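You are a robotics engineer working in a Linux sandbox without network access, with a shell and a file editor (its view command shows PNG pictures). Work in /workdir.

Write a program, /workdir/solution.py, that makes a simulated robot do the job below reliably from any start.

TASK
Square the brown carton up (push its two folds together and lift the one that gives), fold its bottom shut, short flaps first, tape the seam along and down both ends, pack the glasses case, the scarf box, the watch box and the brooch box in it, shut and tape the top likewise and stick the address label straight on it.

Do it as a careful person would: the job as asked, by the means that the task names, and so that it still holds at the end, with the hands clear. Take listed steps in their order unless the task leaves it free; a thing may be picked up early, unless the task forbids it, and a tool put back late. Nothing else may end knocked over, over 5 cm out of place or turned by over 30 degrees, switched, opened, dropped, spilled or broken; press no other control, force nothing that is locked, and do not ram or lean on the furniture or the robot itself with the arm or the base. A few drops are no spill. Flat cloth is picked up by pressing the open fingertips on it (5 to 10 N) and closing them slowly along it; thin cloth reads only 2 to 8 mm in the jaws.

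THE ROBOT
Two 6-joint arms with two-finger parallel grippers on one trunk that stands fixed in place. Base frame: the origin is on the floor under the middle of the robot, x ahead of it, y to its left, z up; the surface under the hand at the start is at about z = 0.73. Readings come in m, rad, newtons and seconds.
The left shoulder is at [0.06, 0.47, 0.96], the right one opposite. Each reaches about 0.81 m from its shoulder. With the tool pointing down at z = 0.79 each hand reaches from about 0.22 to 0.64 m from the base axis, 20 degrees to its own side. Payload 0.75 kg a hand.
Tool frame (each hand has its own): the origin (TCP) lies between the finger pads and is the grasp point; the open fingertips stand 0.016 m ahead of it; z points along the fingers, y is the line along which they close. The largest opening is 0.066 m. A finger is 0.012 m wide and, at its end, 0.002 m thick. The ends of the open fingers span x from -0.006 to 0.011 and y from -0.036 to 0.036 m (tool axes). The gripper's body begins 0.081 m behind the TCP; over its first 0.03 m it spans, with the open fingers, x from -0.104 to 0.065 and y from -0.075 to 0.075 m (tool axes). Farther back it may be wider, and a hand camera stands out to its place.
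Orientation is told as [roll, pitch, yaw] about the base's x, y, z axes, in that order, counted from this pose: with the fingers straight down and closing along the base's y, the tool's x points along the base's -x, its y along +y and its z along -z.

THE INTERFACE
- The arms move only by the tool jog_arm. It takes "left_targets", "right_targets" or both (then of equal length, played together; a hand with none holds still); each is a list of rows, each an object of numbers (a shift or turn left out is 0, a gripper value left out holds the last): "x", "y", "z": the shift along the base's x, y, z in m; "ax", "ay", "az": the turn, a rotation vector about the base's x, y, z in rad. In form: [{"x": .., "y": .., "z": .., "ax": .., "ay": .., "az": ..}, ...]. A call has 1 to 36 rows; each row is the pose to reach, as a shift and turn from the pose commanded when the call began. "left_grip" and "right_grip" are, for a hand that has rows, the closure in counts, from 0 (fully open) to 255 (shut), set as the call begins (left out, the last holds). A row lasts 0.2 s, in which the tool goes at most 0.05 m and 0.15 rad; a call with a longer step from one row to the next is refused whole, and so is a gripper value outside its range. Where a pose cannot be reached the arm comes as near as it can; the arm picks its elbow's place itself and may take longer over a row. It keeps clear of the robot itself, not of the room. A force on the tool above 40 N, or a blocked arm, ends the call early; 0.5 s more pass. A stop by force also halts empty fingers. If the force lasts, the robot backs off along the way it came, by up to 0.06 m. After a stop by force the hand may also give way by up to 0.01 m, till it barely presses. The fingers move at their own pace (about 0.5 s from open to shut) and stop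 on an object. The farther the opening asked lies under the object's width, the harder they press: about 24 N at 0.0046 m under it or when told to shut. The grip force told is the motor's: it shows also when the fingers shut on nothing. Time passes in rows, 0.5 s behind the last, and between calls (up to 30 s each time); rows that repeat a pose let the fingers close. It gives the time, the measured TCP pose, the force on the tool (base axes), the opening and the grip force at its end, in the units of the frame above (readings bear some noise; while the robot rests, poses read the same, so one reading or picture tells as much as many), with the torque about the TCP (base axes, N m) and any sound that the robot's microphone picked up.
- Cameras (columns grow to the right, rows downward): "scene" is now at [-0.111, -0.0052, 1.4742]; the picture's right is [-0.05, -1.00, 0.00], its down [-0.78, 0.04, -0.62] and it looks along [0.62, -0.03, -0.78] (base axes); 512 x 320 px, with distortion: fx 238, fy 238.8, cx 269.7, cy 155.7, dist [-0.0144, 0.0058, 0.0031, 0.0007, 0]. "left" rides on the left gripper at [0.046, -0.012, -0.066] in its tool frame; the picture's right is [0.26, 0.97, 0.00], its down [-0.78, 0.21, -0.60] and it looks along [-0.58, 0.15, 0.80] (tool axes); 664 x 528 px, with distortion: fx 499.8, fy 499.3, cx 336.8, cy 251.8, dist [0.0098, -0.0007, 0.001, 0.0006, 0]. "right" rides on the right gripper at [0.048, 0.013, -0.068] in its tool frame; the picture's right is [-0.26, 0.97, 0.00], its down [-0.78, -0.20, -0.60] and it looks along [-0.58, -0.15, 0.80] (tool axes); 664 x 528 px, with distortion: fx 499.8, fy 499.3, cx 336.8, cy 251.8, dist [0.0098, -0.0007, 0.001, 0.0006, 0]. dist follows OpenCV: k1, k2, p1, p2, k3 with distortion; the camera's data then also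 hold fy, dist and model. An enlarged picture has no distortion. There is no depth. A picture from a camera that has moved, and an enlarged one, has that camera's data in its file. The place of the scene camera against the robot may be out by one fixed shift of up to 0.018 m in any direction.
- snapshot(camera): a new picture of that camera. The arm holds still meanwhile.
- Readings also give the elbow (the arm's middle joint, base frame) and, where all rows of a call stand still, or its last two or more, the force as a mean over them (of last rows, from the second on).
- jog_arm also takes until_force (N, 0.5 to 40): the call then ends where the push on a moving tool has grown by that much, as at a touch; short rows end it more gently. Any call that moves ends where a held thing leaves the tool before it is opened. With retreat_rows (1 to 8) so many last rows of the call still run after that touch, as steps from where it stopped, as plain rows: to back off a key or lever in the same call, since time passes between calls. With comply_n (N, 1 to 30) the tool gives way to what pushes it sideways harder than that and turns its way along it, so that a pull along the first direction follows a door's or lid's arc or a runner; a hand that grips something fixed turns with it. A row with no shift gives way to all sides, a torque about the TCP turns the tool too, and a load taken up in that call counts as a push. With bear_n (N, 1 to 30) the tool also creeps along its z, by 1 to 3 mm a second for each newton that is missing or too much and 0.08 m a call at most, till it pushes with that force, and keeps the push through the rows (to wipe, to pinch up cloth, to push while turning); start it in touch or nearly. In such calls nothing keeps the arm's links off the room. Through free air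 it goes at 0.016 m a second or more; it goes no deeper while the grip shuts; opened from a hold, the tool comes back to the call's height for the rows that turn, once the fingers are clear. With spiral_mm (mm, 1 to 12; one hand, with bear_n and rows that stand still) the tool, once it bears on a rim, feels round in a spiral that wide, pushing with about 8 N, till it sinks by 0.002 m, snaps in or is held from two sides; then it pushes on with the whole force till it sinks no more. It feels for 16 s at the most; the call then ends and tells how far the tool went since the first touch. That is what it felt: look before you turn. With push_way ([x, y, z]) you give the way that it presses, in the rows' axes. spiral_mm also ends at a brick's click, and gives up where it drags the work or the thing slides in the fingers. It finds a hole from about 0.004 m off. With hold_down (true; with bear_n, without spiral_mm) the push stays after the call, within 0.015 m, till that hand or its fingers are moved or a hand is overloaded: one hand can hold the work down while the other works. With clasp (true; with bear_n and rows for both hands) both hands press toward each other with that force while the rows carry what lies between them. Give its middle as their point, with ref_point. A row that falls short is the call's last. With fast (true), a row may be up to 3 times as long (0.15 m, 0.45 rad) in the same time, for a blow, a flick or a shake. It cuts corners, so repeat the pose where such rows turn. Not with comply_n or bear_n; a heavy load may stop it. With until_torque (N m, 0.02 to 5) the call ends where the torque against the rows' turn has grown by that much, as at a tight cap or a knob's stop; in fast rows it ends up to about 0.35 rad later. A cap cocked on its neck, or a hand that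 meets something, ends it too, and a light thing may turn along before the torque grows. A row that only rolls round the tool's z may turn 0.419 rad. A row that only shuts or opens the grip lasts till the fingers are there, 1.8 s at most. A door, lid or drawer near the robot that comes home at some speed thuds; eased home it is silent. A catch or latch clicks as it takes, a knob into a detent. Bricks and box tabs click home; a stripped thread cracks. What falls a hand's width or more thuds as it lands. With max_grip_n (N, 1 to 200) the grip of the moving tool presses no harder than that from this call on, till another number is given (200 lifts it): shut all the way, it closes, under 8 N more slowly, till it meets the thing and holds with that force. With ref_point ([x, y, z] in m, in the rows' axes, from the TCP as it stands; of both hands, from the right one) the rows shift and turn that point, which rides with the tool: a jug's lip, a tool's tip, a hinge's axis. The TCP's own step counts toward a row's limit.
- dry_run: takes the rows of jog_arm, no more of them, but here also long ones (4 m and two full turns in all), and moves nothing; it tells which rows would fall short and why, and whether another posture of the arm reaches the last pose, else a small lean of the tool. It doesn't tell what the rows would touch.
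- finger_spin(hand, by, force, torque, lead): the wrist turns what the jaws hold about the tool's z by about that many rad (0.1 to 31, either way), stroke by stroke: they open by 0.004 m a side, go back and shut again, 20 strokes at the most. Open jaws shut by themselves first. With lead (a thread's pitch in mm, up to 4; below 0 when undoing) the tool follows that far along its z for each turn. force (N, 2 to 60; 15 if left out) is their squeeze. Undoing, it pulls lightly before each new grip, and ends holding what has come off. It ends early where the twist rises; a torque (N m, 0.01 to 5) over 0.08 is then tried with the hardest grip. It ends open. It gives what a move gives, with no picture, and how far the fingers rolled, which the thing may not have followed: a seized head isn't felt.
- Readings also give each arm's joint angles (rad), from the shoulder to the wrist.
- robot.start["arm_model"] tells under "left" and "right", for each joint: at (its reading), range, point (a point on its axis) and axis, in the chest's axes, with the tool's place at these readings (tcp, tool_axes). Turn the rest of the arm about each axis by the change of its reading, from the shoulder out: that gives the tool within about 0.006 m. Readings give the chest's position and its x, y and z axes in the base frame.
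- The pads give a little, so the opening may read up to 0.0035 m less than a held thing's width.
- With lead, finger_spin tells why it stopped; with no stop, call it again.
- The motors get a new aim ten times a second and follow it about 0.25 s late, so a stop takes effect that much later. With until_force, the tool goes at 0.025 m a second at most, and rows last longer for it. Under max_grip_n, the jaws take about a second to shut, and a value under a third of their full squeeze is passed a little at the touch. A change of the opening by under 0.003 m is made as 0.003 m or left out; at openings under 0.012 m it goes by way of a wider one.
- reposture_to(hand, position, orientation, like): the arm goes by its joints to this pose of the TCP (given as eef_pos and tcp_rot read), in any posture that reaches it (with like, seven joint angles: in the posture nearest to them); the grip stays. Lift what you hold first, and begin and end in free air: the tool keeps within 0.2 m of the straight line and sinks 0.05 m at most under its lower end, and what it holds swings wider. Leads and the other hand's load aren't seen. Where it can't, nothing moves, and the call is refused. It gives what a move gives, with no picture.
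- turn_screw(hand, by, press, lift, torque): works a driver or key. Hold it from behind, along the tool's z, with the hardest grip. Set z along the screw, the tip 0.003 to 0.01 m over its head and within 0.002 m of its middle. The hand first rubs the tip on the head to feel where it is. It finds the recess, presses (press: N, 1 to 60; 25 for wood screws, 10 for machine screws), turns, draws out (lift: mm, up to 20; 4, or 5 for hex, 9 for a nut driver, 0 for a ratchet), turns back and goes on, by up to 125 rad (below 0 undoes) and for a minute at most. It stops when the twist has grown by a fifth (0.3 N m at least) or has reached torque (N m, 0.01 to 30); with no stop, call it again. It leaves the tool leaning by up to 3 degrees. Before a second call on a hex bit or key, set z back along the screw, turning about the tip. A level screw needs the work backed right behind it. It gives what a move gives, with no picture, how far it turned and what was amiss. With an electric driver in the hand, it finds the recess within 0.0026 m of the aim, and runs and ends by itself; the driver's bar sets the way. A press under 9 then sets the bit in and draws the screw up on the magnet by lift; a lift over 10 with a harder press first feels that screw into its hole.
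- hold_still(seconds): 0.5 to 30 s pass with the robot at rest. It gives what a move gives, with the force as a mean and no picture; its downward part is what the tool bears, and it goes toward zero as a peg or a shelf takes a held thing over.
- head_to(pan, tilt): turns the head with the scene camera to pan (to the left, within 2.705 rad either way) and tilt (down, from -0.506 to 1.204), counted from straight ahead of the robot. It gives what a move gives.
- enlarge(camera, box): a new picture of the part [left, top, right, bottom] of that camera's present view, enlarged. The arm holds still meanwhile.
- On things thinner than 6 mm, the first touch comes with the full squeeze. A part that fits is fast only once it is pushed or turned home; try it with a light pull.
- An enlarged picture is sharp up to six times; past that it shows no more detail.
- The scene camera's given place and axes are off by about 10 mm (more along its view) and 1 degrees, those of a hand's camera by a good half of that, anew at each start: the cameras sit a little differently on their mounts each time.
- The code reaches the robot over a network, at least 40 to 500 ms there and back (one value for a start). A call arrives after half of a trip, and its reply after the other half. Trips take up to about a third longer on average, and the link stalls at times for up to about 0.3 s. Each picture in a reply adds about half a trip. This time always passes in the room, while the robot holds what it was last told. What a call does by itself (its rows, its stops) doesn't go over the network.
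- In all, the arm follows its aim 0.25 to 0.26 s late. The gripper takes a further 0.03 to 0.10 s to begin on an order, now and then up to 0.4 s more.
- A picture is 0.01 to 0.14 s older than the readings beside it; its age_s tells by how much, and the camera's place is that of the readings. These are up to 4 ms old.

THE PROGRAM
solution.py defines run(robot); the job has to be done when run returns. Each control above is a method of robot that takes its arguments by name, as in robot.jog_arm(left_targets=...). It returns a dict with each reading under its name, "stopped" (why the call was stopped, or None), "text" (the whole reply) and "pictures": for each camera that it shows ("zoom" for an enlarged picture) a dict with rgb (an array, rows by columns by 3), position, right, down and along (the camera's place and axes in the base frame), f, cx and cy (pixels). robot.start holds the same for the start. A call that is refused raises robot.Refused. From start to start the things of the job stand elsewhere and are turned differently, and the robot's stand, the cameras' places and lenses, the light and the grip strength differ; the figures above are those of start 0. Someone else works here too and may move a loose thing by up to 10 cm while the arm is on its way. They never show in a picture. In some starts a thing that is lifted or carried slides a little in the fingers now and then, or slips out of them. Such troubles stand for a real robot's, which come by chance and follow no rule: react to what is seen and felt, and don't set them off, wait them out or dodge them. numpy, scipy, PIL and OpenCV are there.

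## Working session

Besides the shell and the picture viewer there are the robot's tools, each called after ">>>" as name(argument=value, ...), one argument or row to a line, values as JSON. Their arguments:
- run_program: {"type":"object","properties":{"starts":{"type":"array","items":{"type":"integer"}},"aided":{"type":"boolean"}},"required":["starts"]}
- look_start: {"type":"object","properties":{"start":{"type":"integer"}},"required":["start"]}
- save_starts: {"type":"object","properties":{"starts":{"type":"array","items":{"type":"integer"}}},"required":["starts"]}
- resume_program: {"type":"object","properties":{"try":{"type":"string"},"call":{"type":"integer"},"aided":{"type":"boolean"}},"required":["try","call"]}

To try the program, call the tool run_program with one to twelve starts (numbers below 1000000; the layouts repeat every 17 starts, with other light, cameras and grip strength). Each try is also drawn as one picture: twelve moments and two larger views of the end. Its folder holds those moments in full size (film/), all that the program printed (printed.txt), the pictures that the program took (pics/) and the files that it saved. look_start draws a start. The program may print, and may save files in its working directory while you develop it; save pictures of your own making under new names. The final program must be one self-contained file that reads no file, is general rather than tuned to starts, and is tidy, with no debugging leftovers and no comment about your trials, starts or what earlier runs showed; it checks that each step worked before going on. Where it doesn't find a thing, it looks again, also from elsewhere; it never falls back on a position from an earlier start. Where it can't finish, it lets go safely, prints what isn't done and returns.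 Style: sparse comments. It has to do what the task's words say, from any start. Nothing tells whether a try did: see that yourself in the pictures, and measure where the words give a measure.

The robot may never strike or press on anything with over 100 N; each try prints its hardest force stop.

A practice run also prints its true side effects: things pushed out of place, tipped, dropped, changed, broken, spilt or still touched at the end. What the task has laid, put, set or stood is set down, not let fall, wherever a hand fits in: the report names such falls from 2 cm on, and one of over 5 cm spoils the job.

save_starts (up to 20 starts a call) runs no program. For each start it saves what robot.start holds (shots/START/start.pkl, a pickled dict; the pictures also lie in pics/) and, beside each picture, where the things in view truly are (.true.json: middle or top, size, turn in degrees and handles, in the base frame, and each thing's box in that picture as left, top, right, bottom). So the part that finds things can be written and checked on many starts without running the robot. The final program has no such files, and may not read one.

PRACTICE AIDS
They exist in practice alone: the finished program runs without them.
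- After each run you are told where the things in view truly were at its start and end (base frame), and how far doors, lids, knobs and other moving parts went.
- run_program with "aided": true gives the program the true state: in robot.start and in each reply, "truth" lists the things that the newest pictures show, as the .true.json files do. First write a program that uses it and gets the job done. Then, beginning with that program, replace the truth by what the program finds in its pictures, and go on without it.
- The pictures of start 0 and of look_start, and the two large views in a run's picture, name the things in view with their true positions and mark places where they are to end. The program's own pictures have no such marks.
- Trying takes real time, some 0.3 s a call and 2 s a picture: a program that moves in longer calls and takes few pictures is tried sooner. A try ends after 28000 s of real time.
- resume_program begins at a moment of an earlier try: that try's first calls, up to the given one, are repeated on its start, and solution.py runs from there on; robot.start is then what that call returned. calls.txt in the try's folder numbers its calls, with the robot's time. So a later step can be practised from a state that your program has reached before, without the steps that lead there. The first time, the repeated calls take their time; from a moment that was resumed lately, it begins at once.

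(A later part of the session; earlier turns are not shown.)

```bash
cd /workdir && wc -l src/*.py dev/*.py
```

```text
   213 src/10_geometry.py
   321 src/20_rig.py
   133 src/30_calibration.py
   111 src/40_seeing.py
   285 src/45_things.py
   372 src/50_carton.py
   107 src/60_tape.py
   159 src/70_pack.py
    65 src/80_label.py
    22 dev/cal.py
    50 dev/dry.py
   105 dev/env.py
    25 dev/fit1.py
    14 dev/fit2.py
    14 dev/fitk.py
    17 dev/fric.py
    18 dev/kin.py
   208 dev/lib.py
    15 dev/mont.py
    50 dev/optcal.py
    11 dev/orth.py
    16 dev/overview.py
    12 dev/step.py
    20 dev/t1.py
     4 dev/t10.py
    23 dev/t2.py
    13 dev/t3.py
    19 dev/t4.py
    12 dev/t5.py
    23 dev/t6.py
    18 dev/t7.py
    14 dev/t8.py
    49 dev/t9.py
    14 dev/tcal.py
    10 dev/vis.py
  2562 total
```

```bash
cd /workdir && cat src/10_geometry.py src/20_rig.py
```

```text
"""Squares, folds, tapes, packs and labels a carton with two arms."""
import contextlib
import itertools

import cv2
import numpy as np
from scipy.optimize import least_squares
from scipy.spatial.transform import Rotation

HANDS = ("left", "right")
SIDE = {"left": 1, "right": -1}
TABLE = 0.73
FULL = 0.066
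X, Y, Z = np.eye(3)
DOWN = np.diag([-1.0, 1.0, -1.0])
rad = np.radians


class Failed(Exception):
    """A step did not work and trying again has not helped."""


def vec(*a):
    return np.array(a[0] if len(a) == 1 else a, float)


def norm(v):
    return float(np.linalg.norm(v))


def unit(v):
    return vec(v) / norm(v)


def wrap(a, period=2 * np.pi):
    return (a + period / 2) % period - period / 2


def heading(a):
    return vec(np.cos(a), np.sin(a), 0)


def bearing(v):
    return float(np.arctan2(v[1], v[0]))


def turn(v):
    return Rotation.from_rotvec(v).as_matrix()


def rotvec(R):
    return Rotation.from_matrix(R).as_rotvec()


def spin(axis, a):
    """Rotation matrices about base axis 0, 1 or 2."""
    a = np.asarray(a, float)
    R = np.zeros(a.shape + (3, 3))
    i, j = (axis + 1) % 3, (axis + 2) % 3
    R[..., axis, axis] = 1
    R[..., i, i] = R[..., j, j] = np.cos(a)
    R[..., j, i] = np.sin(a)
    R[..., i, j] = -np.sin(a)
    return R


def rx(a):
    return spin(0, a)


def ry(a):
    return spin(1, a)


def rz(a):
    return spin(2, a)


def facing(z, x):
    """Tool axes with the fingers along z and the tool's x as near x as can be."""
    z = unit(z)
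    x = unit(x - z * (x @ z))
    return np.c_[x, np.cross(z, x), z]


def slanted(way, degrees):
    """Downward, leaning by so many degrees toward a level way."""
    return unit(way) * np.sin(rad(degrees)) - Z * np.cos(rad(degrees))


def tip_at(point, R):
    return point - 0.016 * R[:, 2], R


def between(a, b, t):
    return a[0] + (b[0] - a[0]) * t, turn(rotvec(b[1] @ a[1].T) * t) @ a[1]


# Arm kinematics

LOWER = vec(-3.0, -1.8, 0.035, -2.92, 0.15, -2.92)
UPPER = vec(3.0, 1.2217, 3.106, 2.92, 2.199, 2.92)
STIFFNESS = vec(62, 220, 200, 20, 40, 15)
SAG = vec(0, 0.035, 0.03, 0.07, 0.035, 0)
FRICTION = vec(2.4, 0, 4.4, 3.3, 4.3, 3) / 1000
LOAD_FRICTION = vec(0, 0.027, 0.0086, 0, 0, 0)
UPPER_ARM = vec(0.0595, 0, 0.3)


def shoulder(hand):
    return vec(0.06, 0.47 * SIDE[hand], 0.96)


def chain(hand, q):
    """TCP, tool axes, elbow and wrist for one or many sets of joint angles."""
    q, s = np.asarray(q), -SIDE[hand]
    R = rz(s * q[..., 0]) @ ry(q[..., 1])
    elbow = shoulder(hand) + R @ UPPER_ARM
    R = R @ ry(q[..., 2])
    wrist = elbow + 0.3 * R[..., 2]
    R = R @ rz(s * q[..., 3]) @ ry(q[..., 4]) @ rz(s * q[..., 5])
    return wrist + 0.2 * R[..., 2], R, elbow, wrist


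def forward(hand, q):
    return chain(hand, q)[:2]


def inverse(hand, p, R):
    """Joint angles for a pose; the arm is stretched toward one that is too far."""
    w = p - 0.2 * R[:, 2] - shoulder(hand)
    link, kink = norm(UPPER_ARM), np.arctan2(UPPER_ARM[0], UPPER_ARM[2])
    bend = np.arccos(np.clip((w @ w - link ** 2 - 0.09) / (0.6 * link), -1, 1))
    lean = np.arctan2(norm(w[:2]), w[2]) - np.arctan2(0.3 * np.sin(bend), link + 0.3 * np.cos(bend))
    M = (rz(bearing(w)) @ ry(lean + bend)).T @ R
    s = -SIDE[hand]
    return vec(s * bearing(w), lean - kink, bend + kink, s * np.arctan2(M[1, 2], M[0, 2]),
               np.arccos(np.clip(M[2, 2], -1, 1)), s * np.arctan2(M[2, 1], -M[2, 0]))


def slack(hand, pose):
    """How far, in rad, the nearest joint is from its end or the arm from being stretched."""
    q = inverse(hand, *pose)
    return min((q - LOWER).min(), (UPPER - q).min(), (q[2] - 0.33) / 2)


def levers(hand, q, local):
    """How a point on the tool moves with each joint."""
    p, R = forward(hand, q + np.eye(7, 6) * 1e-5)
    points = p + R @ local
    return (points[:6] - points[6]) / 1e-5


def pressing(hand, pose, force, point):
    """The pose to command so that the soft arm, held at this pose, exerts this force at a point."""
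    q = inverse(hand, *pose)
    return forward(hand, q + levers(hand, q, pose[1].T @ (point - pose[0])) @ force / STIFFNESS)


# Clearance: the arm is a set of balls, the room a set of upright boxes

HAND_BALLS = vec([(0, s * y, z, r) for s in (-1, 1) for y, z, r in
                  ((0.028, 0.006, 0.012), (0.034, -0.02, 0.018), (0.04, -0.05, 0.026), (0.05, -0.1, 0.03))]
                 + [(0, 0, -0.1, 0.035), (-0.05, 0, -0.1, 0.03), (-0.08, 0, -0.1, 0.028),
                    (0.046, 0, -0.072, 0.024), (0, 0, -0.15, 0.042), (0, 0, -0.2, 0.042)])


def balls(hand, q, load=()):
    p, R, elbow, wrist = chain(hand, np.atleast_2d(q))
    local = np.vstack([HAND_BALLS, *load])
    t = np.linspace(0, 0.85, 6)[:, None]
    centres = np.concatenate([p[:, None] + np.einsum("nij,kj->nki", R, local[:, :3]),
                              elbow[:, None] + t * (wrist - elbow)[:, None]], 1)
    return centres, np.r_[local[:, 3], np.full(len(t), 0.04)]


def block(centre, yaw, half_x, half_y, top):
    return vec(centre[0], centre[1], yaw, half_x, half_y, top)


def gap_to_blocks(centres, radii, blocks):
    b = vec(blocks)
    d = centres[..., None, :2] - b[:, :2]
    c, s = np.cos(b[:, 2]), np.sin(b[:, 2])
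    out = np.stack([abs(d[..., 0] * c + d[..., 1] * s) - b[:, 3], abs(d[..., 1] * c - d[..., 0] * s) - b[:, 4],
                    centres[..., None, 2] - b[:, 5]])
    gap = np.linalg.norm(np.maximum(out, 0), axis=0) + np.minimum(out.max(0), 0)
    return (gap.min(-1) - radii).min(-1)


def hand_points(opening):
    fingers = [(0.002 + sx * (0.007 + 0.3 * d), sy * (opening / 2 + 0.001 + 0.4 * d), 0.016 - d, 0.001)
               for d in (0, 0.012, 0.025, 0.04, 0.055) for sx in (-1, 0, 1) for sy in (-1, 1)]
    return np.vstack([fingers, HAND_BALLS[HAND_BALLS[:, 2] < -0.06]])


def clearance(hand, pose, blocks, points=hand_points(FULL)):
    centres, radii = balls(hand, inverse(hand, *pose))
    centres = np.vstack([pose[0] + points[:, :3] @ pose[1].T, centres[0, len(HAND_BALLS):]])
    return gap_to_blocks(centres, np.r_[points[:, 3], radii[len(HAND_BALLS):]], blocks)


def gap_between(a, b):
    d = np.linalg.norm(a[0][:, :, None] - b[0][:, None], axis=-1) - a[1][:, None] - b[1]
    return d.min((1, 2))


def joint_line(points, step):
    out = [points[0][None]]
        n = int(abs(b - a).max() / step) + 1
        out.append(a + (b - a) * np.arange(1, n + 1)[:, None] / n)
    return np.vstack(out)


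# Cameras

class View:
    """A picture with the place and axes (right, down, along) of its camera."""

    shares, weight = None, 1.0

    def __init__(self, picture):
        self.rgb = np.ascontiguousarray(picture["rgb"], np.uint8)
        self.place = vec(picture["position"])
        u, _, v = np.linalg.svd(np.c_[picture["right"], picture["down"], picture["along"]])
        self.axes = u @ v
        self.focal = vec(picture["f"], picture.get("fy", picture["f"]))
        self.middle = vec(picture["cx"], picture["cy"])
        self.dist = vec(picture.get("dist", np.zeros(5)))

    def pixel(self, points):
        d = (np.asarray(points, float) - self.place) @ self.axes
        x, y = np.moveaxis(np.clip(d[..., :2] / np.maximum(d[..., 2:], 1e-3), -2, 2), -1, 0)
        k1, k2, p1, p2, k3 = self.dist
        r = x * x + y * y
        g = 1 + k1 * r + k2 * r ** 2 + k3 * r ** 3
        bent = [x * g + 2 * p1 * x * y + p2 * (r + 2 * x * x), y * g + 2 * p2 * x * y + p1 * (r + 2 * y * y)]
        return np.stack(bent, -1) * self.focal + self.middle

    def sees(self, points, margin=2):
        uv = self.pixel(points)
        return ((uv > margin) & (uv < vec(self.rgb.shape[1::-1]) - 1 - margin)).all(-1)

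    def sample(self, grid, image=None):
        uv = self.pixel(grid).astype(np.float32)
        return cv2.remap(self.rgb if image is None else image, uv[..., 0], uv[..., 1], cv2.INTER_LINEAR)


def plane(origin, down, right, rows, cols):
    return origin + np.arange(rows)[:, None, None] * down + np.arange(cols)[:, None] * right


# Motion

ROOM = {"table": block((0, 0), 0, 3, 3, TABLE), "platform": block((-0.83, 0), 0, 1, 1, 0.85),
        "mast": block((-1, 0), 0, 1, 0.25, 2),
        "left base": block((0.06, 0.47), 0, 0.06, 0.06, 0.98), "right base": block((0.06, -0.47), 0, 0.06, 0.06, 0.98)}
PARK = {"left": (vec(0.32, 0.5, 1.02), DOWN), "right": (vec(0.3, -0.64, 1.02), DOWN)}


class Rig:
    """Moves the arms in true coordinates and takes pictures with corrected cameras."""

    def __init__(self, robot):
        self.robot, self.now = robot, robot.start
        self.offset = {h: np.zeros(6) for h in HANDS}
        self.askew = {c: np.zeros(6) for c in HANDS + ("scene",)}
        self.sent = {h: self.reading(h) for h in HANDS}
        self.aim = dict(self.sent)
        self.trim = {h: np.zeros(6) for h in HANDS}
        self.drift = {h: np.zeros(6) for h in HANDS}
        self.weight = {h: (0.0, np.zeros(3)) for h in HANDS}
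        self.unsure = set(HANDS)
        self.load = {h: () for h in HANDS}
        self.blocks = dict(ROOM, unseen=block((0, 0), 0, 3, 3, 0.82), back=block((1.66, 0), 0, 1, 3, 0.98))
        self.mount, self.overview, self.table_tint = {}, None, {}
        self.rise, self.edge = np.zeros(3), 0.2
        for h in HANDS:
            view, (p, R) = View(robot.start["pictures"][h]), self.reading(h)
            self.mount[h] = R.T @ (view.place - p), R.T @ view.axes

    def reading(self, hand):
        return vec(self.now[hand + "_eef_pos"]), Rotation.from_euler("xyz", self.now[hand + "_tcp_rot"]).as_matrix() @ DOWN

    def joints(self, hand):
        return np.delete(vec(self.now[hand + "_joint angles"]), 2) + self.offset[hand]

    def pose(self, hand):
        p, R = forward(hand, self.joints(hand))
        return p + self.rise, R

    def tip(self, hand):
        p, R = self.pose(hand)
        return p + 0.016 * R[:, 2]

    def width(self, hand):
        return self.now[hand + "_gripper_width"]

    def allowance(self, hand, q):
        """What the joints must be told beyond their aim, for their offsets, sag and friction."""
        lift = levers(hand, q, vec(-0.02, 0, -0.1))[:, 2]
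        newtons, point = self.weight[hand]
        return (SAG * lift + newtons * levers(hand, q, point)[:, 2] / STIFFNESS + self.trim[hand] - self.offset[hand]
                + (FRICTION + LOAD_FRICTION * abs(lift)) * self.drift[hand])

    def adopt(self, hand):
        """Takes the read pose as the commanded one."""
        self.sent[hand], self.aim[hand] = self.reading(hand), self.pose(hand)
        self.trim[hand], self.drift[hand] = np.zeros(6), np.zeros(6)

    def follow(self, ways, speed=0.03, swing=0.12, rest=0, grips=None, **options):
        """Leads the hands through equally long lists of poses. Tells why they stopped early, if they did."""
        def split(starts, ends, length, angle):
            n = 1 + int(max(max(norm(b[0] - a[0]) / length, norm(rotvec(b[1] @ a[1].T)) / angle) for a, b in zip(starts, ends)))
            return [[between(a, b, (i + 1) / n) for a, b in zip(starts, ends)] for i in range(n)]

        def told(hand, pose):
            q = inverse(hand, *pose)
            if slack(hand, pose) < -0.1:
                raise Failed(f"the {hand} hand cannot reach {pose[0].round(2)}")
            self.drift[hand] = np.clip(self.drift[hand] + (q - inverse(hand, *self.aim[hand])) / 0.003, -1, 1)
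            self.aim[hand] = pose
            p, R = forward(hand, q + self.allowance(hand, q))
            return p - self.rise, R

        steps = [[self.sent[h] for h in ways]]
        for poses in zip(*ways.values()):
            for step in split([self.aim[h] for h in ways], poses, speed, swing):
                steps += split(steps[-1], [told(h, pose) for h, pose in zip(ways, step)], 0.0495, 0.149)
        rows = dict(zip(ways, map(list, zip(*steps))))
        rows = {h: r[1:] + r[-1:] * rest for h, r in rows.items()}
        for h, opening in (grips or {}).items():
            options[h + "_grip"] = int(round(255 * (1 - np.clip(opening / 0.066, 0, 1))))
        while any(rows.values()):
            n = min(next((i for i, (_, R) in enumerate(r) if i == 36 or norm(rotvec(R @ self.sent[h][1].T)) > 2.8), len(r))
                    for h, r in rows.items())
            for h, r in rows.items():
                p0, R0 = self.sent[h]
                options[h + "_targets"] = [dict(zip(("x", "y", "z", "ax", "ay", "az"), np.r_[p - p0, rotvec(R @ R0.T)].tolist()))
                                           for p, R in r[:n]]
            self.now = self.robot.jog_arm(**options)
            why = self.now["stopped"] or ("out of reach" if "out of reach" in self.now["text"] else None)
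            if why:
                for h in ways:
                    self.adopt(h)
                    self.unsure.add(h)
                if "until_force" not in options:
                    raise Failed(why)
                return why
            for h, r in rows.items():
                self.sent[h], rows[h] = r[n - 1], r[n:]
        return None

    def lead(self, steps, **options):
        return self.follow({h: [step[h] for step in steps] for h in HANDS}, **options)

    def line(self, hand, *poses, grip=None, **options):
        return self.follow({hand: poses}, grips=None if grip is None else {hand: grip}, **options)

    def shift(self, hand, by, **options):
        return self.line(hand, (self.aim[hand][0] + by, self.aim[hand][1]), **options)

    def grip(self, hand, opening, rest=3, **options):
        self.line(hand, self.aim[hand], grip=opening, rest=rest, **options)
        return self.width(hand)

    def settle(self, *hands, within=0.002):
        """Takes out what is left between the aimed and the reached pose."""
        for _ in range(3):
            off = [h for h in hands if norm(self.aim[h][0] - self.pose(h)[0]) > within
                   or norm(rotvec(self.aim[h][1] @ self.pose(h)[1].T)) > 12 * within]
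            if not off:
                return
            for h in off:
                miss = inverse(h, *self.aim[h]) - inverse(h, *self.pose(h))
                self.trim[h] = np.clip(self.trim[h] + miss, -0.05, 0.05)
                self.drift[h] = np.clip(self.drift[h] + miss / 0.003, -1, 1)
            self.follow({h: [self.aim[h]] for h in off}, rest=1)

    def resync(self, hand):
        """After a stop the commanded pose is not known exactly, so it is set anew."""
        told = self.reading(hand)
        try:
            self.now = self.robot.reposture_to(hand=hand, position=told[0].tolist(), orientation=list(self.now[hand + "_tcp_rot"]),
                                               like=list(self.now[hand + "_joint angles"]))
        except self.robot.Refused:
            return
        self.adopt(hand)
        self.sent[hand] = told
        self.unsure.discard(hand)

    def route(self, hand, goal, beside):
        other = HANDS[1 - HANDS.index(hand)]
        still = balls(other, beside, self.load[other])
        start = inverse(hand, *self.aim[hand])

        def gaps(q):
            moving = balls(hand, q, self.load[hand])
            return np.minimum(gap_to_blocks(*moving, list(self.blocks.values())), gap_between(moving, still))

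        ends, rng = gaps(vec(start, goal)) - 0.004, np.random.default_rng(0)
        if gap_between(balls(hand, goal, self.load[hand]), still)[0] < -0.01:
            return None
        up = vec(0, -0.25, 0, 0, 0, 0)
        tries = [[start + up * a, goal + up * b] for a, b in ((0, 0), (0, 1), (1, 0), (1, 1), (2, 1), (1, 2), (2, 2))]
        for spread in np.linspace(0.1, 0.9, 500):
            tries.append([start + (goal - start) * t + up + rng.normal(0, spread, 6) for t in (0.25, 0.75)])
        for vias in tries:
            q = joint_line([start, *[v if norm(v - e) == 0 else np.clip(v, LOWER + 0.12, UPPER - 0.12)
                                     for v, e in zip(vias, (start, goal))], goal], 0.035)
            need = np.minimum(np.minimum(ends[0] + 0.08 * abs(q - start).max(1), ends[1] + 0.08 * abs(q - goal).max(1)), 0.02)
            if q[:, 2].min() > min(0.33, start[2], goal[2]) - 0.01 and (gaps(q) > need).all():
                return q
        return None

    def travel(self, goals, pace=1.0, grips=None, **options):
        """Brings hands to poses through free air, by their joints."""
        for h in self.unsure & set(goals):
            self.resync(h)
        for order in (list(goals), list(goals)[::-1])[:len(goals)]:
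            at, routes = {h: inverse(h, *self.aim[h]) for h in HANDS}, {}
            for h in order:
                at[h] = inverse(h, *goals[h])
                routes[h] = self.route(h, at[h], at[HANDS[1 - HANDS.index(h)]])
                self.trim[h] = np.zeros(6)
            if all(q is not None for q in routes.values()):
                break
        else:
            raise Failed("no free way for the " + " and ".join(goals) + " arm")
        n, timed = 1, {}
        for h, q in routes.items():
            p, R = forward(h, q)
            cost = np.max([np.linalg.norm(np.diff(p, axis=0), axis=1) / 0.04, abs(np.diff(q, axis=0)).max(1) / 0.17,
                           Rotation.from_matrix(R[1:] @ R[:-1].transpose(0, 2, 1)).magnitude() / 0.13], 0)
            timed[h] = np.r_[0, np.cumsum(cost + 1e-9)] / pace
            n = max(n, int(timed[h][-1]) + 1)
        rows = {h: np.c_[tuple(np.interp(np.linspace(0, t[-1], n + 1)[1:], t, c) for c in routes[h].T)] for h, t in timed.items()}
        together = len(rows) == 1 or gap_between(*[balls(h, rows[h], self.load[h]) for h in HANDS]).min() > 0.02
        for group in [list(rows)] if together else [[h] for h in rows]:
            why = self.follow({h: list(zip(*forward(h, rows[h]))) for h in group}, speed=0.05, swing=0.15, rest=1,
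                              grips={h: g for h, g in (grips or {}).items() if h in group}, **options)
            if why:
                return why
        return None

    def go(self, hand, pose, grip=None, **options):
        return self.travel({hand: pose}, grips=None if grip is None else {hand: grip}, **options)

    def park(self, *hands):
        away = {h: PARK[h] for h in hands if norm(self.aim[h][0] - PARK[h][0]) > 0.03}
        if away:
            self.travel(away)

    def withdraw(self, *hands):
        """Lets go and backs the hands away along their fingers and upward, as far as they easily can."""
        for h in hands:
            self.adopt(h)
            self.unsure.add(h)
            self.load[h], self.weight[h] = (), (0.0, np.zeros(3))
            p, R = self.aim[h]
            away = max(((p - R[:, 2] * back + Z * up, R) for back, up in ((0.05, 0.04), (0.07, 0), (0, 0.06), (0.03, 0))),
                       key=lambda pose: min(slack(h, pose), 0.02))
            with contextlib.suppress(Failed):
                self.grip(h, min(self.width(h) + 0.012, 0.066), max_grip_n=200)
                self.line(h, away, speed=0.015)
        self.park(*hands)

    def others(self, *names):
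        return [b for name, b in self.blocks.items() if name not in names]

    def camera(self, name, given, offset=None, askew=None):
        """Where a camera truly is. Given is its told place and axes or, on a hand, the arm's read joints."""
        e = self.askew[name] if askew is None else askew
        if name == "scene":
            return given[0] + e[:3] + self.rise, turn(e[3:]) @ given[1]
        p, R = forward(name, given + (self.offset[name] if offset is None else offset))
        return p + R @ (self.mount[name][0] + e[:3]) + self.rise, R @ turn(e[3:]) @ self.mount[name][1]

    def corrected(self, name, picture):
        view = View(picture)
        view.name, view.given = name, (view.place, view.axes)
        if name != "scene":
            R = view.axes @ self.mount[name][1].T
            view.given = inverse(name, view.place - R @ self.mount[name][0], R)
        view.place, view.axes = self.camera(name, view.given)
        return view

    def look(self, name):
        return self.corrected(name, self.robot.snapshot(camera=name)["pictures"][name])

    def zoom(self, point, times):
        """An enlarged picture of the scene camera round a point."""
        if self.overview is None:
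            self.overview = self.look("scene")
        size = vec(self.overview.rgb.shape[1::-1])
        half = size / times / 2
        uv = np.clip(self.overview.pixel(point), half, size - 1 - half)
        reply = self.robot.enlarge(camera="scene", box=[int(v) for v in np.r_[uv - half, uv + half]])
        return self.corrected("scene", reply["pictures"]["zoom"])

    def glances(self, point, times, free=()):
        """Ever wider pictures of a place, then with the free hands out of the way, then from these hands."""
        yield self.zoom(point, times)
        yield self.zoom(point, times * 0.65)
        if free:
            self.park(*free)
            yield self.zoom(point, times * 0.8)
            yield self.zoom(point, 1.8)
        for hand in free:
            view = self.peer(hand, point, [point + vec(dx, SIDE[hand] * dy, up) for dx, dy, up in
                                           ((0, 0.15, 0.33), (-0.1, 0.25, 0.3), (-0.15, 0, 0.3))])
            self.park(hand)
            if view:
                yield view

    def search(self, what, spot, point, times, free=()):
        for view in self.glances(point, times, free):
            found = spot(view)
            if found:
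                return found
        raise Failed(f"the {what} is not seen as it should be")

    def peer(self, hand, target, places):
        """A picture of a point from the first of these camera places that the hand can take."""
        for place in places:
            poses = [(place - R @ self.mount[hand][0], R) for R in (facing(target - place, heading(a) + 0.01 * Z) @ self.mount[hand][1].T
                                                                    for a in np.linspace(0, 2 * np.pi, 24, endpoint=False))]
            poses.sort(key=lambda pose: abs(inverse(hand, *pose)[5]) * 0.05 - min(slack(hand, pose), 0.25))
            for pose in poses[:12]:
                if slack(hand, pose) > 0.05 and gap_to_blocks(*balls(hand, inverse(hand, *pose)), list(self.blocks.values()))[0] > 0.02:
                    self.go(hand, pose)
                    return self.look(hand)
        return None
```

```bash
cd /workdir && cat src/30_calibration.py src/40_seeing.py
```

```text
# Calibration: joint offsets and camera mounts from what all three cameras see of the table

SURVEY = {"left": vec((0.11, -0.28, 2.42, 1.01, 1.16, -0.3), (1.33, 0.92, 0.89, -1.2, 1.72, -1.37),
                      (1.33, -0.1, 2.16, -1.02, 1.24, -0.49), (1.03, 0.3, 1.93, -1.6, 0.4, -0.43),
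                      (0.45, 0.44, 1.44, 0.97, 0.75, 2.37), (1.12, 0.69, 0.96, 0.1, 1.03, 1.13)),
          "right": vec((0.27, 0.72, 1.27, 1.14, 1.66, 0.23), (0.22, -0.51, 2.61, 1.64, 0.7, 0.59),
                       (-0.1, 0.04, 1.79, 0.41, 1.62, -0.64), (0.82, 0.27, 1.62, -0.2, 0.86, -1.31),
                       (1.17, 0.93, 0.92, -1.23, 1.67, -1.93), (1.38, 0.33, 1.81, -1.51, 0.72, -2.12))}


def survey(rig, shift):
    rig.now = rig.robot.head_to(pan=-0.15, tilt=0.87)
    rig.park(*HANDS)
    views = [rig.zoom(vec(0.48, y, TABLE), 3.3) for y in (0.12, -0.33)]
    for hand in HANDS:
        for q in SURVEY[hand]:
            rig.go(hand, forward(hand, q - shift * vec(0, 1, 0, 0, 0, 0)), grip=FULL)
            views.append(rig.look(hand))
        rig.park(hand)
    return views


def landmarks(view):
    """Spots of a picture, found in its view from above: their rays in camera axes, places and descriptors."""
    grid = plane(vec(0.8, 0.45, 0.745), -X * 0.001, -Y * 0.001, 600, 1100)
    grey = view.sample(grid, cv2.cvtColor(view.rgb, cv2.COLOR_RGB2GRAY))
    usable = view.sees(grid, 6) & (np.linalg.norm(grid - view.place, axis=-1) < view.focal[0] * 0.0016)
    grey = np.clip(grey * (150 / max(np.median(grey[usable]), 20)), 0, 255).astype(np.uint8)
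    usable = cv2.erode(usable.astype(np.uint8), np.ones((11, 11), np.uint8))
    sift = cv2.SIFT_create(900, contrastThreshold=0.008)
    spots = {k.pt: k for k in sift.detect(grey, usable) if k.size < 22}
    for k in spots.values():
        k.angle = 0
    spots, looks = sift.compute(grey, list(spots.values()))
    if not spots:
        return np.zeros((0, 3)), np.zeros((0, 3)), np.zeros((0, 128))
    uv = vec([k.pt for k in spots]) - 0.25
    places = grid[0, 0] - 0.001 * (uv[:, 1:] * X + uv[:, :1] * Y)
    rays = (places - view.place) @ view.axes
    return rays / np.linalg.norm(rays, axis=1)[:, None], places, np.sqrt(looks / looks.sum(1)[:, None])


def match_views(views):
    """Pairs of rays that may show the same spot, as view numbers and rays."""
    found = [landmarks(v) for v in views]
    pairs = []
    for i, (rays_a, places_a, looks_a) in enumerate(found):
        for j, (rays_b, places_b, looks_b) in enumerate(found[:i]):
            if min(len(rays_a), len(rays_b)) < 3 or views[i].name == views[j].name == "scene":
                continue
            d = np.sqrt(np.maximum(2 - 2 * looks_a @ looks_b.T, 0))
            d[np.linalg.norm(places_a[:, None, :2] - places_b[:, :2], axis=-1) > 0.09] = 0.7
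            best, two = d.argmin(1), np.partition(d, 1, axis=1)
            for a in np.flatnonzero((two[:, 0] < 0.75 * two[:, 1]) & (two[:, 0] < 0.42) & (d.argmin(0)[best] == np.arange(len(best)))):
                pairs.append(((i, a), (j, best[a])))
    return found, pairs


def calibrate(rig, views):
    """Fits the offsets. Gives the places of the spots that agree."""
    found, pairs = match_views(views)
    spread = np.r_[[0.015, 0.012, 0.012, 0.04, 0.03, 0.06] * 2, ([0.005] * 3 + [0.01] * 3) * 2, [0.015] * 3, [0.02] * 3]

    def unpack(x):
        x = (x * spread).reshape(5, 6)
        return dict(zip(HANDS, x[:2])), dict(zip(HANDS + ("scene",), x[2:]))

    def misses(x, track, view, ray):
        offset, askew = unpack(x)
        cameras = [rig.camera(v.name, v.given, offset.get(v.name), askew[v.name]) for v in views]
        origin = vec([c[0] for c in cameras])[view]
        way = np.einsum("nij,nj->ni", vec([c[1] for c in cameras])[view], ray)
        across = np.eye(3) - way[:, :, None] * way[:, None]
        lhs, rhs = np.tile(np.diag([0, 0, 1e-4]), (track.max() + 1, 1, 1)), np.tile(1e-4 * 0.75 * Z, (track.max() + 1, 1))
        np.add.at(lhs, track, across)
        np.add.at(rhs, track, np.einsum("nij,nj->ni", across, origin))
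        points = np.linalg.solve(lhs, rhs[..., None])[track, :, 0]
        return np.einsum("nij,nj->ni", across, points - origin), points

    def listed(tracks):
        rows = [(t, i, found[i][0][a]) for t, spots in enumerate(tracks) for i, a in spots]
        return [np.array(column) for column in zip(*rows)]

    def agreeing(tracks, x, limit, band):
        data = listed(tracks)
        miss, points = misses(x, *data)
        bad = set(data[0][(np.linalg.norm(miss, axis=1) > limit) | (abs(points[:, 2] - 0.775) > band)])
        return [t for k, t in enumerate(tracks) if k not in bad]

    def fit(tracks, x, scale):
        data = listed(tracks)

        def residuals(x):
            miss = misses(x, *data)[0] / scale
            size = (miss ** 2).sum(1, keepdims=True) + 1e-12
            return np.r_[(miss * np.sqrt(np.log1p(size) / size)).ravel() * 0.5, x]
        return least_squares(residuals, x, max_nfev=12).x

    x = np.zeros(len(spread))
    for limit, band, scale in ((0.02, 0.12, 0.004), (0.006, 0.08, 0.0015), (0.002, 0.07, 0.0007)):
        kept = agreeing(pairs, x, limit, band) if pairs else []
        if len(kept) < 60:
            return None
        x = fit(kept, x, scale)
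    group = {}
    for a, b in agreeing(pairs, x, 0.001, 0.065):
        joined = group.get(a, {a}) | group.get(b, {b})
        group.update(dict.fromkeys(joined, joined))
    tracks = agreeing([sorted(t) for t in {frozenset(t) for t in group.values()}], x, 0.003, 0.065)
    x = fit(tracks, x, 0.0006)
    rig.offset, rig.askew = unpack(x)
    realign(rig, views)
    return misses(x, *listed(tracks))[1]


def realign(rig, views):
    for h in HANDS:
        rig.aim[h] = rig.pose(h)
    for view in views + [rig.overview]:
        view.place, view.axes = rig.camera(view.name, view.given)


def level(rig, views, spots, tops):
    """Raises the frame so that the spots on these blocks' tops are as high as they should be."""
    errors = []
    for top in tops:
        local = (spots - vec(top[0], top[1], top[5])) @ rz(top[2])
        errors += list(local[(abs(local) < (top[3], top[4], 0.012)).all(1), 2])
    if len(errors) > 20:
        rig.rise = -Z * np.median(errors)
        realign(rig, views)


# Seeing: a thing is a set of convex parts, and it is where their outline covers most of its colour

# log(red / green) and log(blue / green), counted from those of the table
TINTS = {"table": (0, 0), "carton": (0.1, -0.12), "tape": (0.31, -0.68), "red": (0.9, 0.1), "white": (-0.13, 0.21),
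         "glasses case": (-0.86, 0.18), "scarf box": (0.02, -0.69), "watch box": (-0.36, 0.61), "brooch box": (0.19, 0.28)}


def tint(rgb):
    r, g, b = np.moveaxis(np.log(rgb.astype(np.float32) + 4), -1, 0)
    return np.stack([r - g, b - g, np.maximum(np.maximum(r, g), b)], -1)


def table_tint(views):
    """The table is the palest of the large warm areas."""
    grid = plane(vec(0.3, -0.6, TABLE), X * 0.006, Y * 0.006, 65, 170)
    t = np.vstack([tint(v.sample(grid)[v.sees(grid)]) for v in views])
    t = t[(abs(t[:, 0] - 0.18) < 0.2) & (abs(t[:, 0] - t[:, 1] - 0.5) < 0.3) & (t[:, 2] > 4.3)]
    warmth = t[:, 0] - t[:, 1]
    mode = np.percentile(warmth, 25)
    for _ in range(6):
        near = abs(warmth - mode) < 0.07
        mode = np.median(warmth[near])
    return np.median(t[near], 0)


def evidence(rig, view, colours, against=None):
    """For each pixel: 1 for these colours, -1 for those against them and 0 for the rest, the robot and the floor."""
    if view.shares is None:
        t = tint(cv2.GaussianBlur(view.rgb, (0, 0), 0.7)) - rig.table_tint[view.name]
        d = np.linalg.norm(t[:, :, None, :2] - vec(list(TINTS.values())).astype(np.float32), axis=-1)
        shares = np.exp((d.min(-1, keepdims=True) - d) / 0.04)
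        shares /= shares.sum(-1, keepdims=True)
        grey = (d[..., list(TINTS).index("white")] < 0.25) & (t[..., 2] < -0.6)
        dark = cv2.dilate((grey | (t[..., 2] < -1.5)).astype(np.uint8), np.ones((3, 3), np.uint8))
        view.shares = dict(zip(TINTS, np.moveaxis(shares * (1 - dark[..., None]), -1, 0)))
    against = [c for c in TINTS if c not in colours] if against is None else against
    found = sum(view.shares[c] for c in colours) - sum(view.shares[c] for c in against)
    if "carton" in colours:
        x = np.linspace(rig.edge + 0.002, rig.edge - 0.15, 2)
        found[outline(view, [vec([(a, b, TABLE) for a in x for b in (-0.7, 0.4)])]) > 0] = 0
    return found.astype(np.float32)


def outline(view, parts):
    mask = np.zeros(view.rgb.shape[:2], np.uint8)
    uv = np.round(view.pixel(np.vstack(parts)) * 16).astype(np.int32)
    for points in np.split(uv, np.cumsum([len(p) for p in parts])[:-1]):
        cv2.fillConvexPoly(mask, cv2.convexHull(points), 1, shift=4)
    return mask


def fit(layers, start, spread, rounds=18, stay=0.0):
    """Layers are (view, evidence, shape). Gives the shapes' parameters that cover most evidence."""
    def worth(x):
        parts = {shape: shape(x) for _, _, shape in layers}
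        total = 0.0
        for view, found, shape in layers:
            total += cv2.sumElems(cv2.copyTo(found, outline(view, parts[shape])))[0] * view.weight
        return total - stay * (((x - start) / spread) ** 2).sum()

    start, spread, rng = vec(start), vec(spread), np.random.default_rng(0)
    mean, scatter = start, np.eye(len(start))
    weights = np.log(12.5 / np.arange(1, 13)) / np.log(12.5 / np.arange(1, 13)).sum()
    for _ in range(rounds):
        steps = rng.standard_normal((20 + len(start), len(start))) @ np.linalg.cholesky(scatter).T
        steps = np.vstack([steps, -steps])
        best = steps[np.argsort([-worth(mean + s * spread) for s in steps])[:12]]
        mean, scatter = mean + weights @ best * spread, 0.35 * scatter + 0.65 * (best.T * weights) @ best
    return mean


def likeness(view, found, parts):
    """How well an outline and the evidence agree, from 0 to 1, and which share of the outline is in view."""
    inside = outline(view, parts)
    reach = 2 * int(np.sqrt(inside.sum()) * 0.08 + 2) + 1
    ring = cv2.dilate(inside, np.ones((reach, reach), np.uint8)) > inside
    hit, miss, spill = found[inside > 0].clip(0).sum(), -found[inside > 0].clip(None, 0).sum(), found[ring].clip(0).sum()
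    return hit / (hit + miss + spill + 1), (hit + miss) / (inside.sum() + 1) * view.sees(np.vstack(parts), 0).mean()


def patches(view, found, height, least):
    """The middles, at this height, of the patches of a colour that are at least so many square metres large."""
    mask = cv2.morphologyEx((found > 0.3).astype(np.uint8), cv2.MORPH_OPEN, np.ones((3, 3), np.uint8))
    _, _, stats, middles = cv2.connectedComponentsWithStats(mask)
    out = []
    for area, uv in sorted(zip(stats[1:, 4], middles[1:].tolist()), reverse=True):
        ray = view.axes @ np.r_[(uv - view.middle) / view.focal, 1]
        depth = (height - view.place[2]) / ray[2]
        if depth > 0 and area * (depth / view.focal[0]) ** 2 > least:
            out.append(view.place + ray * depth)
    return out


def prism(corners, *offsets):
    return np.vstack([vec(corners) + o for o in offsets])


def slab(middle, yaw, length, width, low, high):
    corners = [middle[:2] + (heading(yaw) * a * length + heading(yaw + np.pi / 2) * b * width)[:2] / 2 for a in (-1, 1) for b in (-1, 1)]
    return prism(np.c_[corners, np.zeros(4)], Z * low, Z * high)


def table_edge(rig, view):
    """How near the table comes, as far as it is seen."""
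    grid = plane(vec(0.15, -0.55, TABLE), X * 0.002, Y * 0.01, 130, 100)
    bright = tint(view.rgb)[..., 2] - rig.table_tint[view.name][2] > -0.45
    bare = view.sample(grid, evidence(rig, view, ["table"]) * bright) > 0.3
    share = (bare & view.sees(grid)).sum(1) / np.maximum(view.sees(grid).sum(1), 1)
    return 0.15 + 0.002 * np.argmax(share > 0.3)
```

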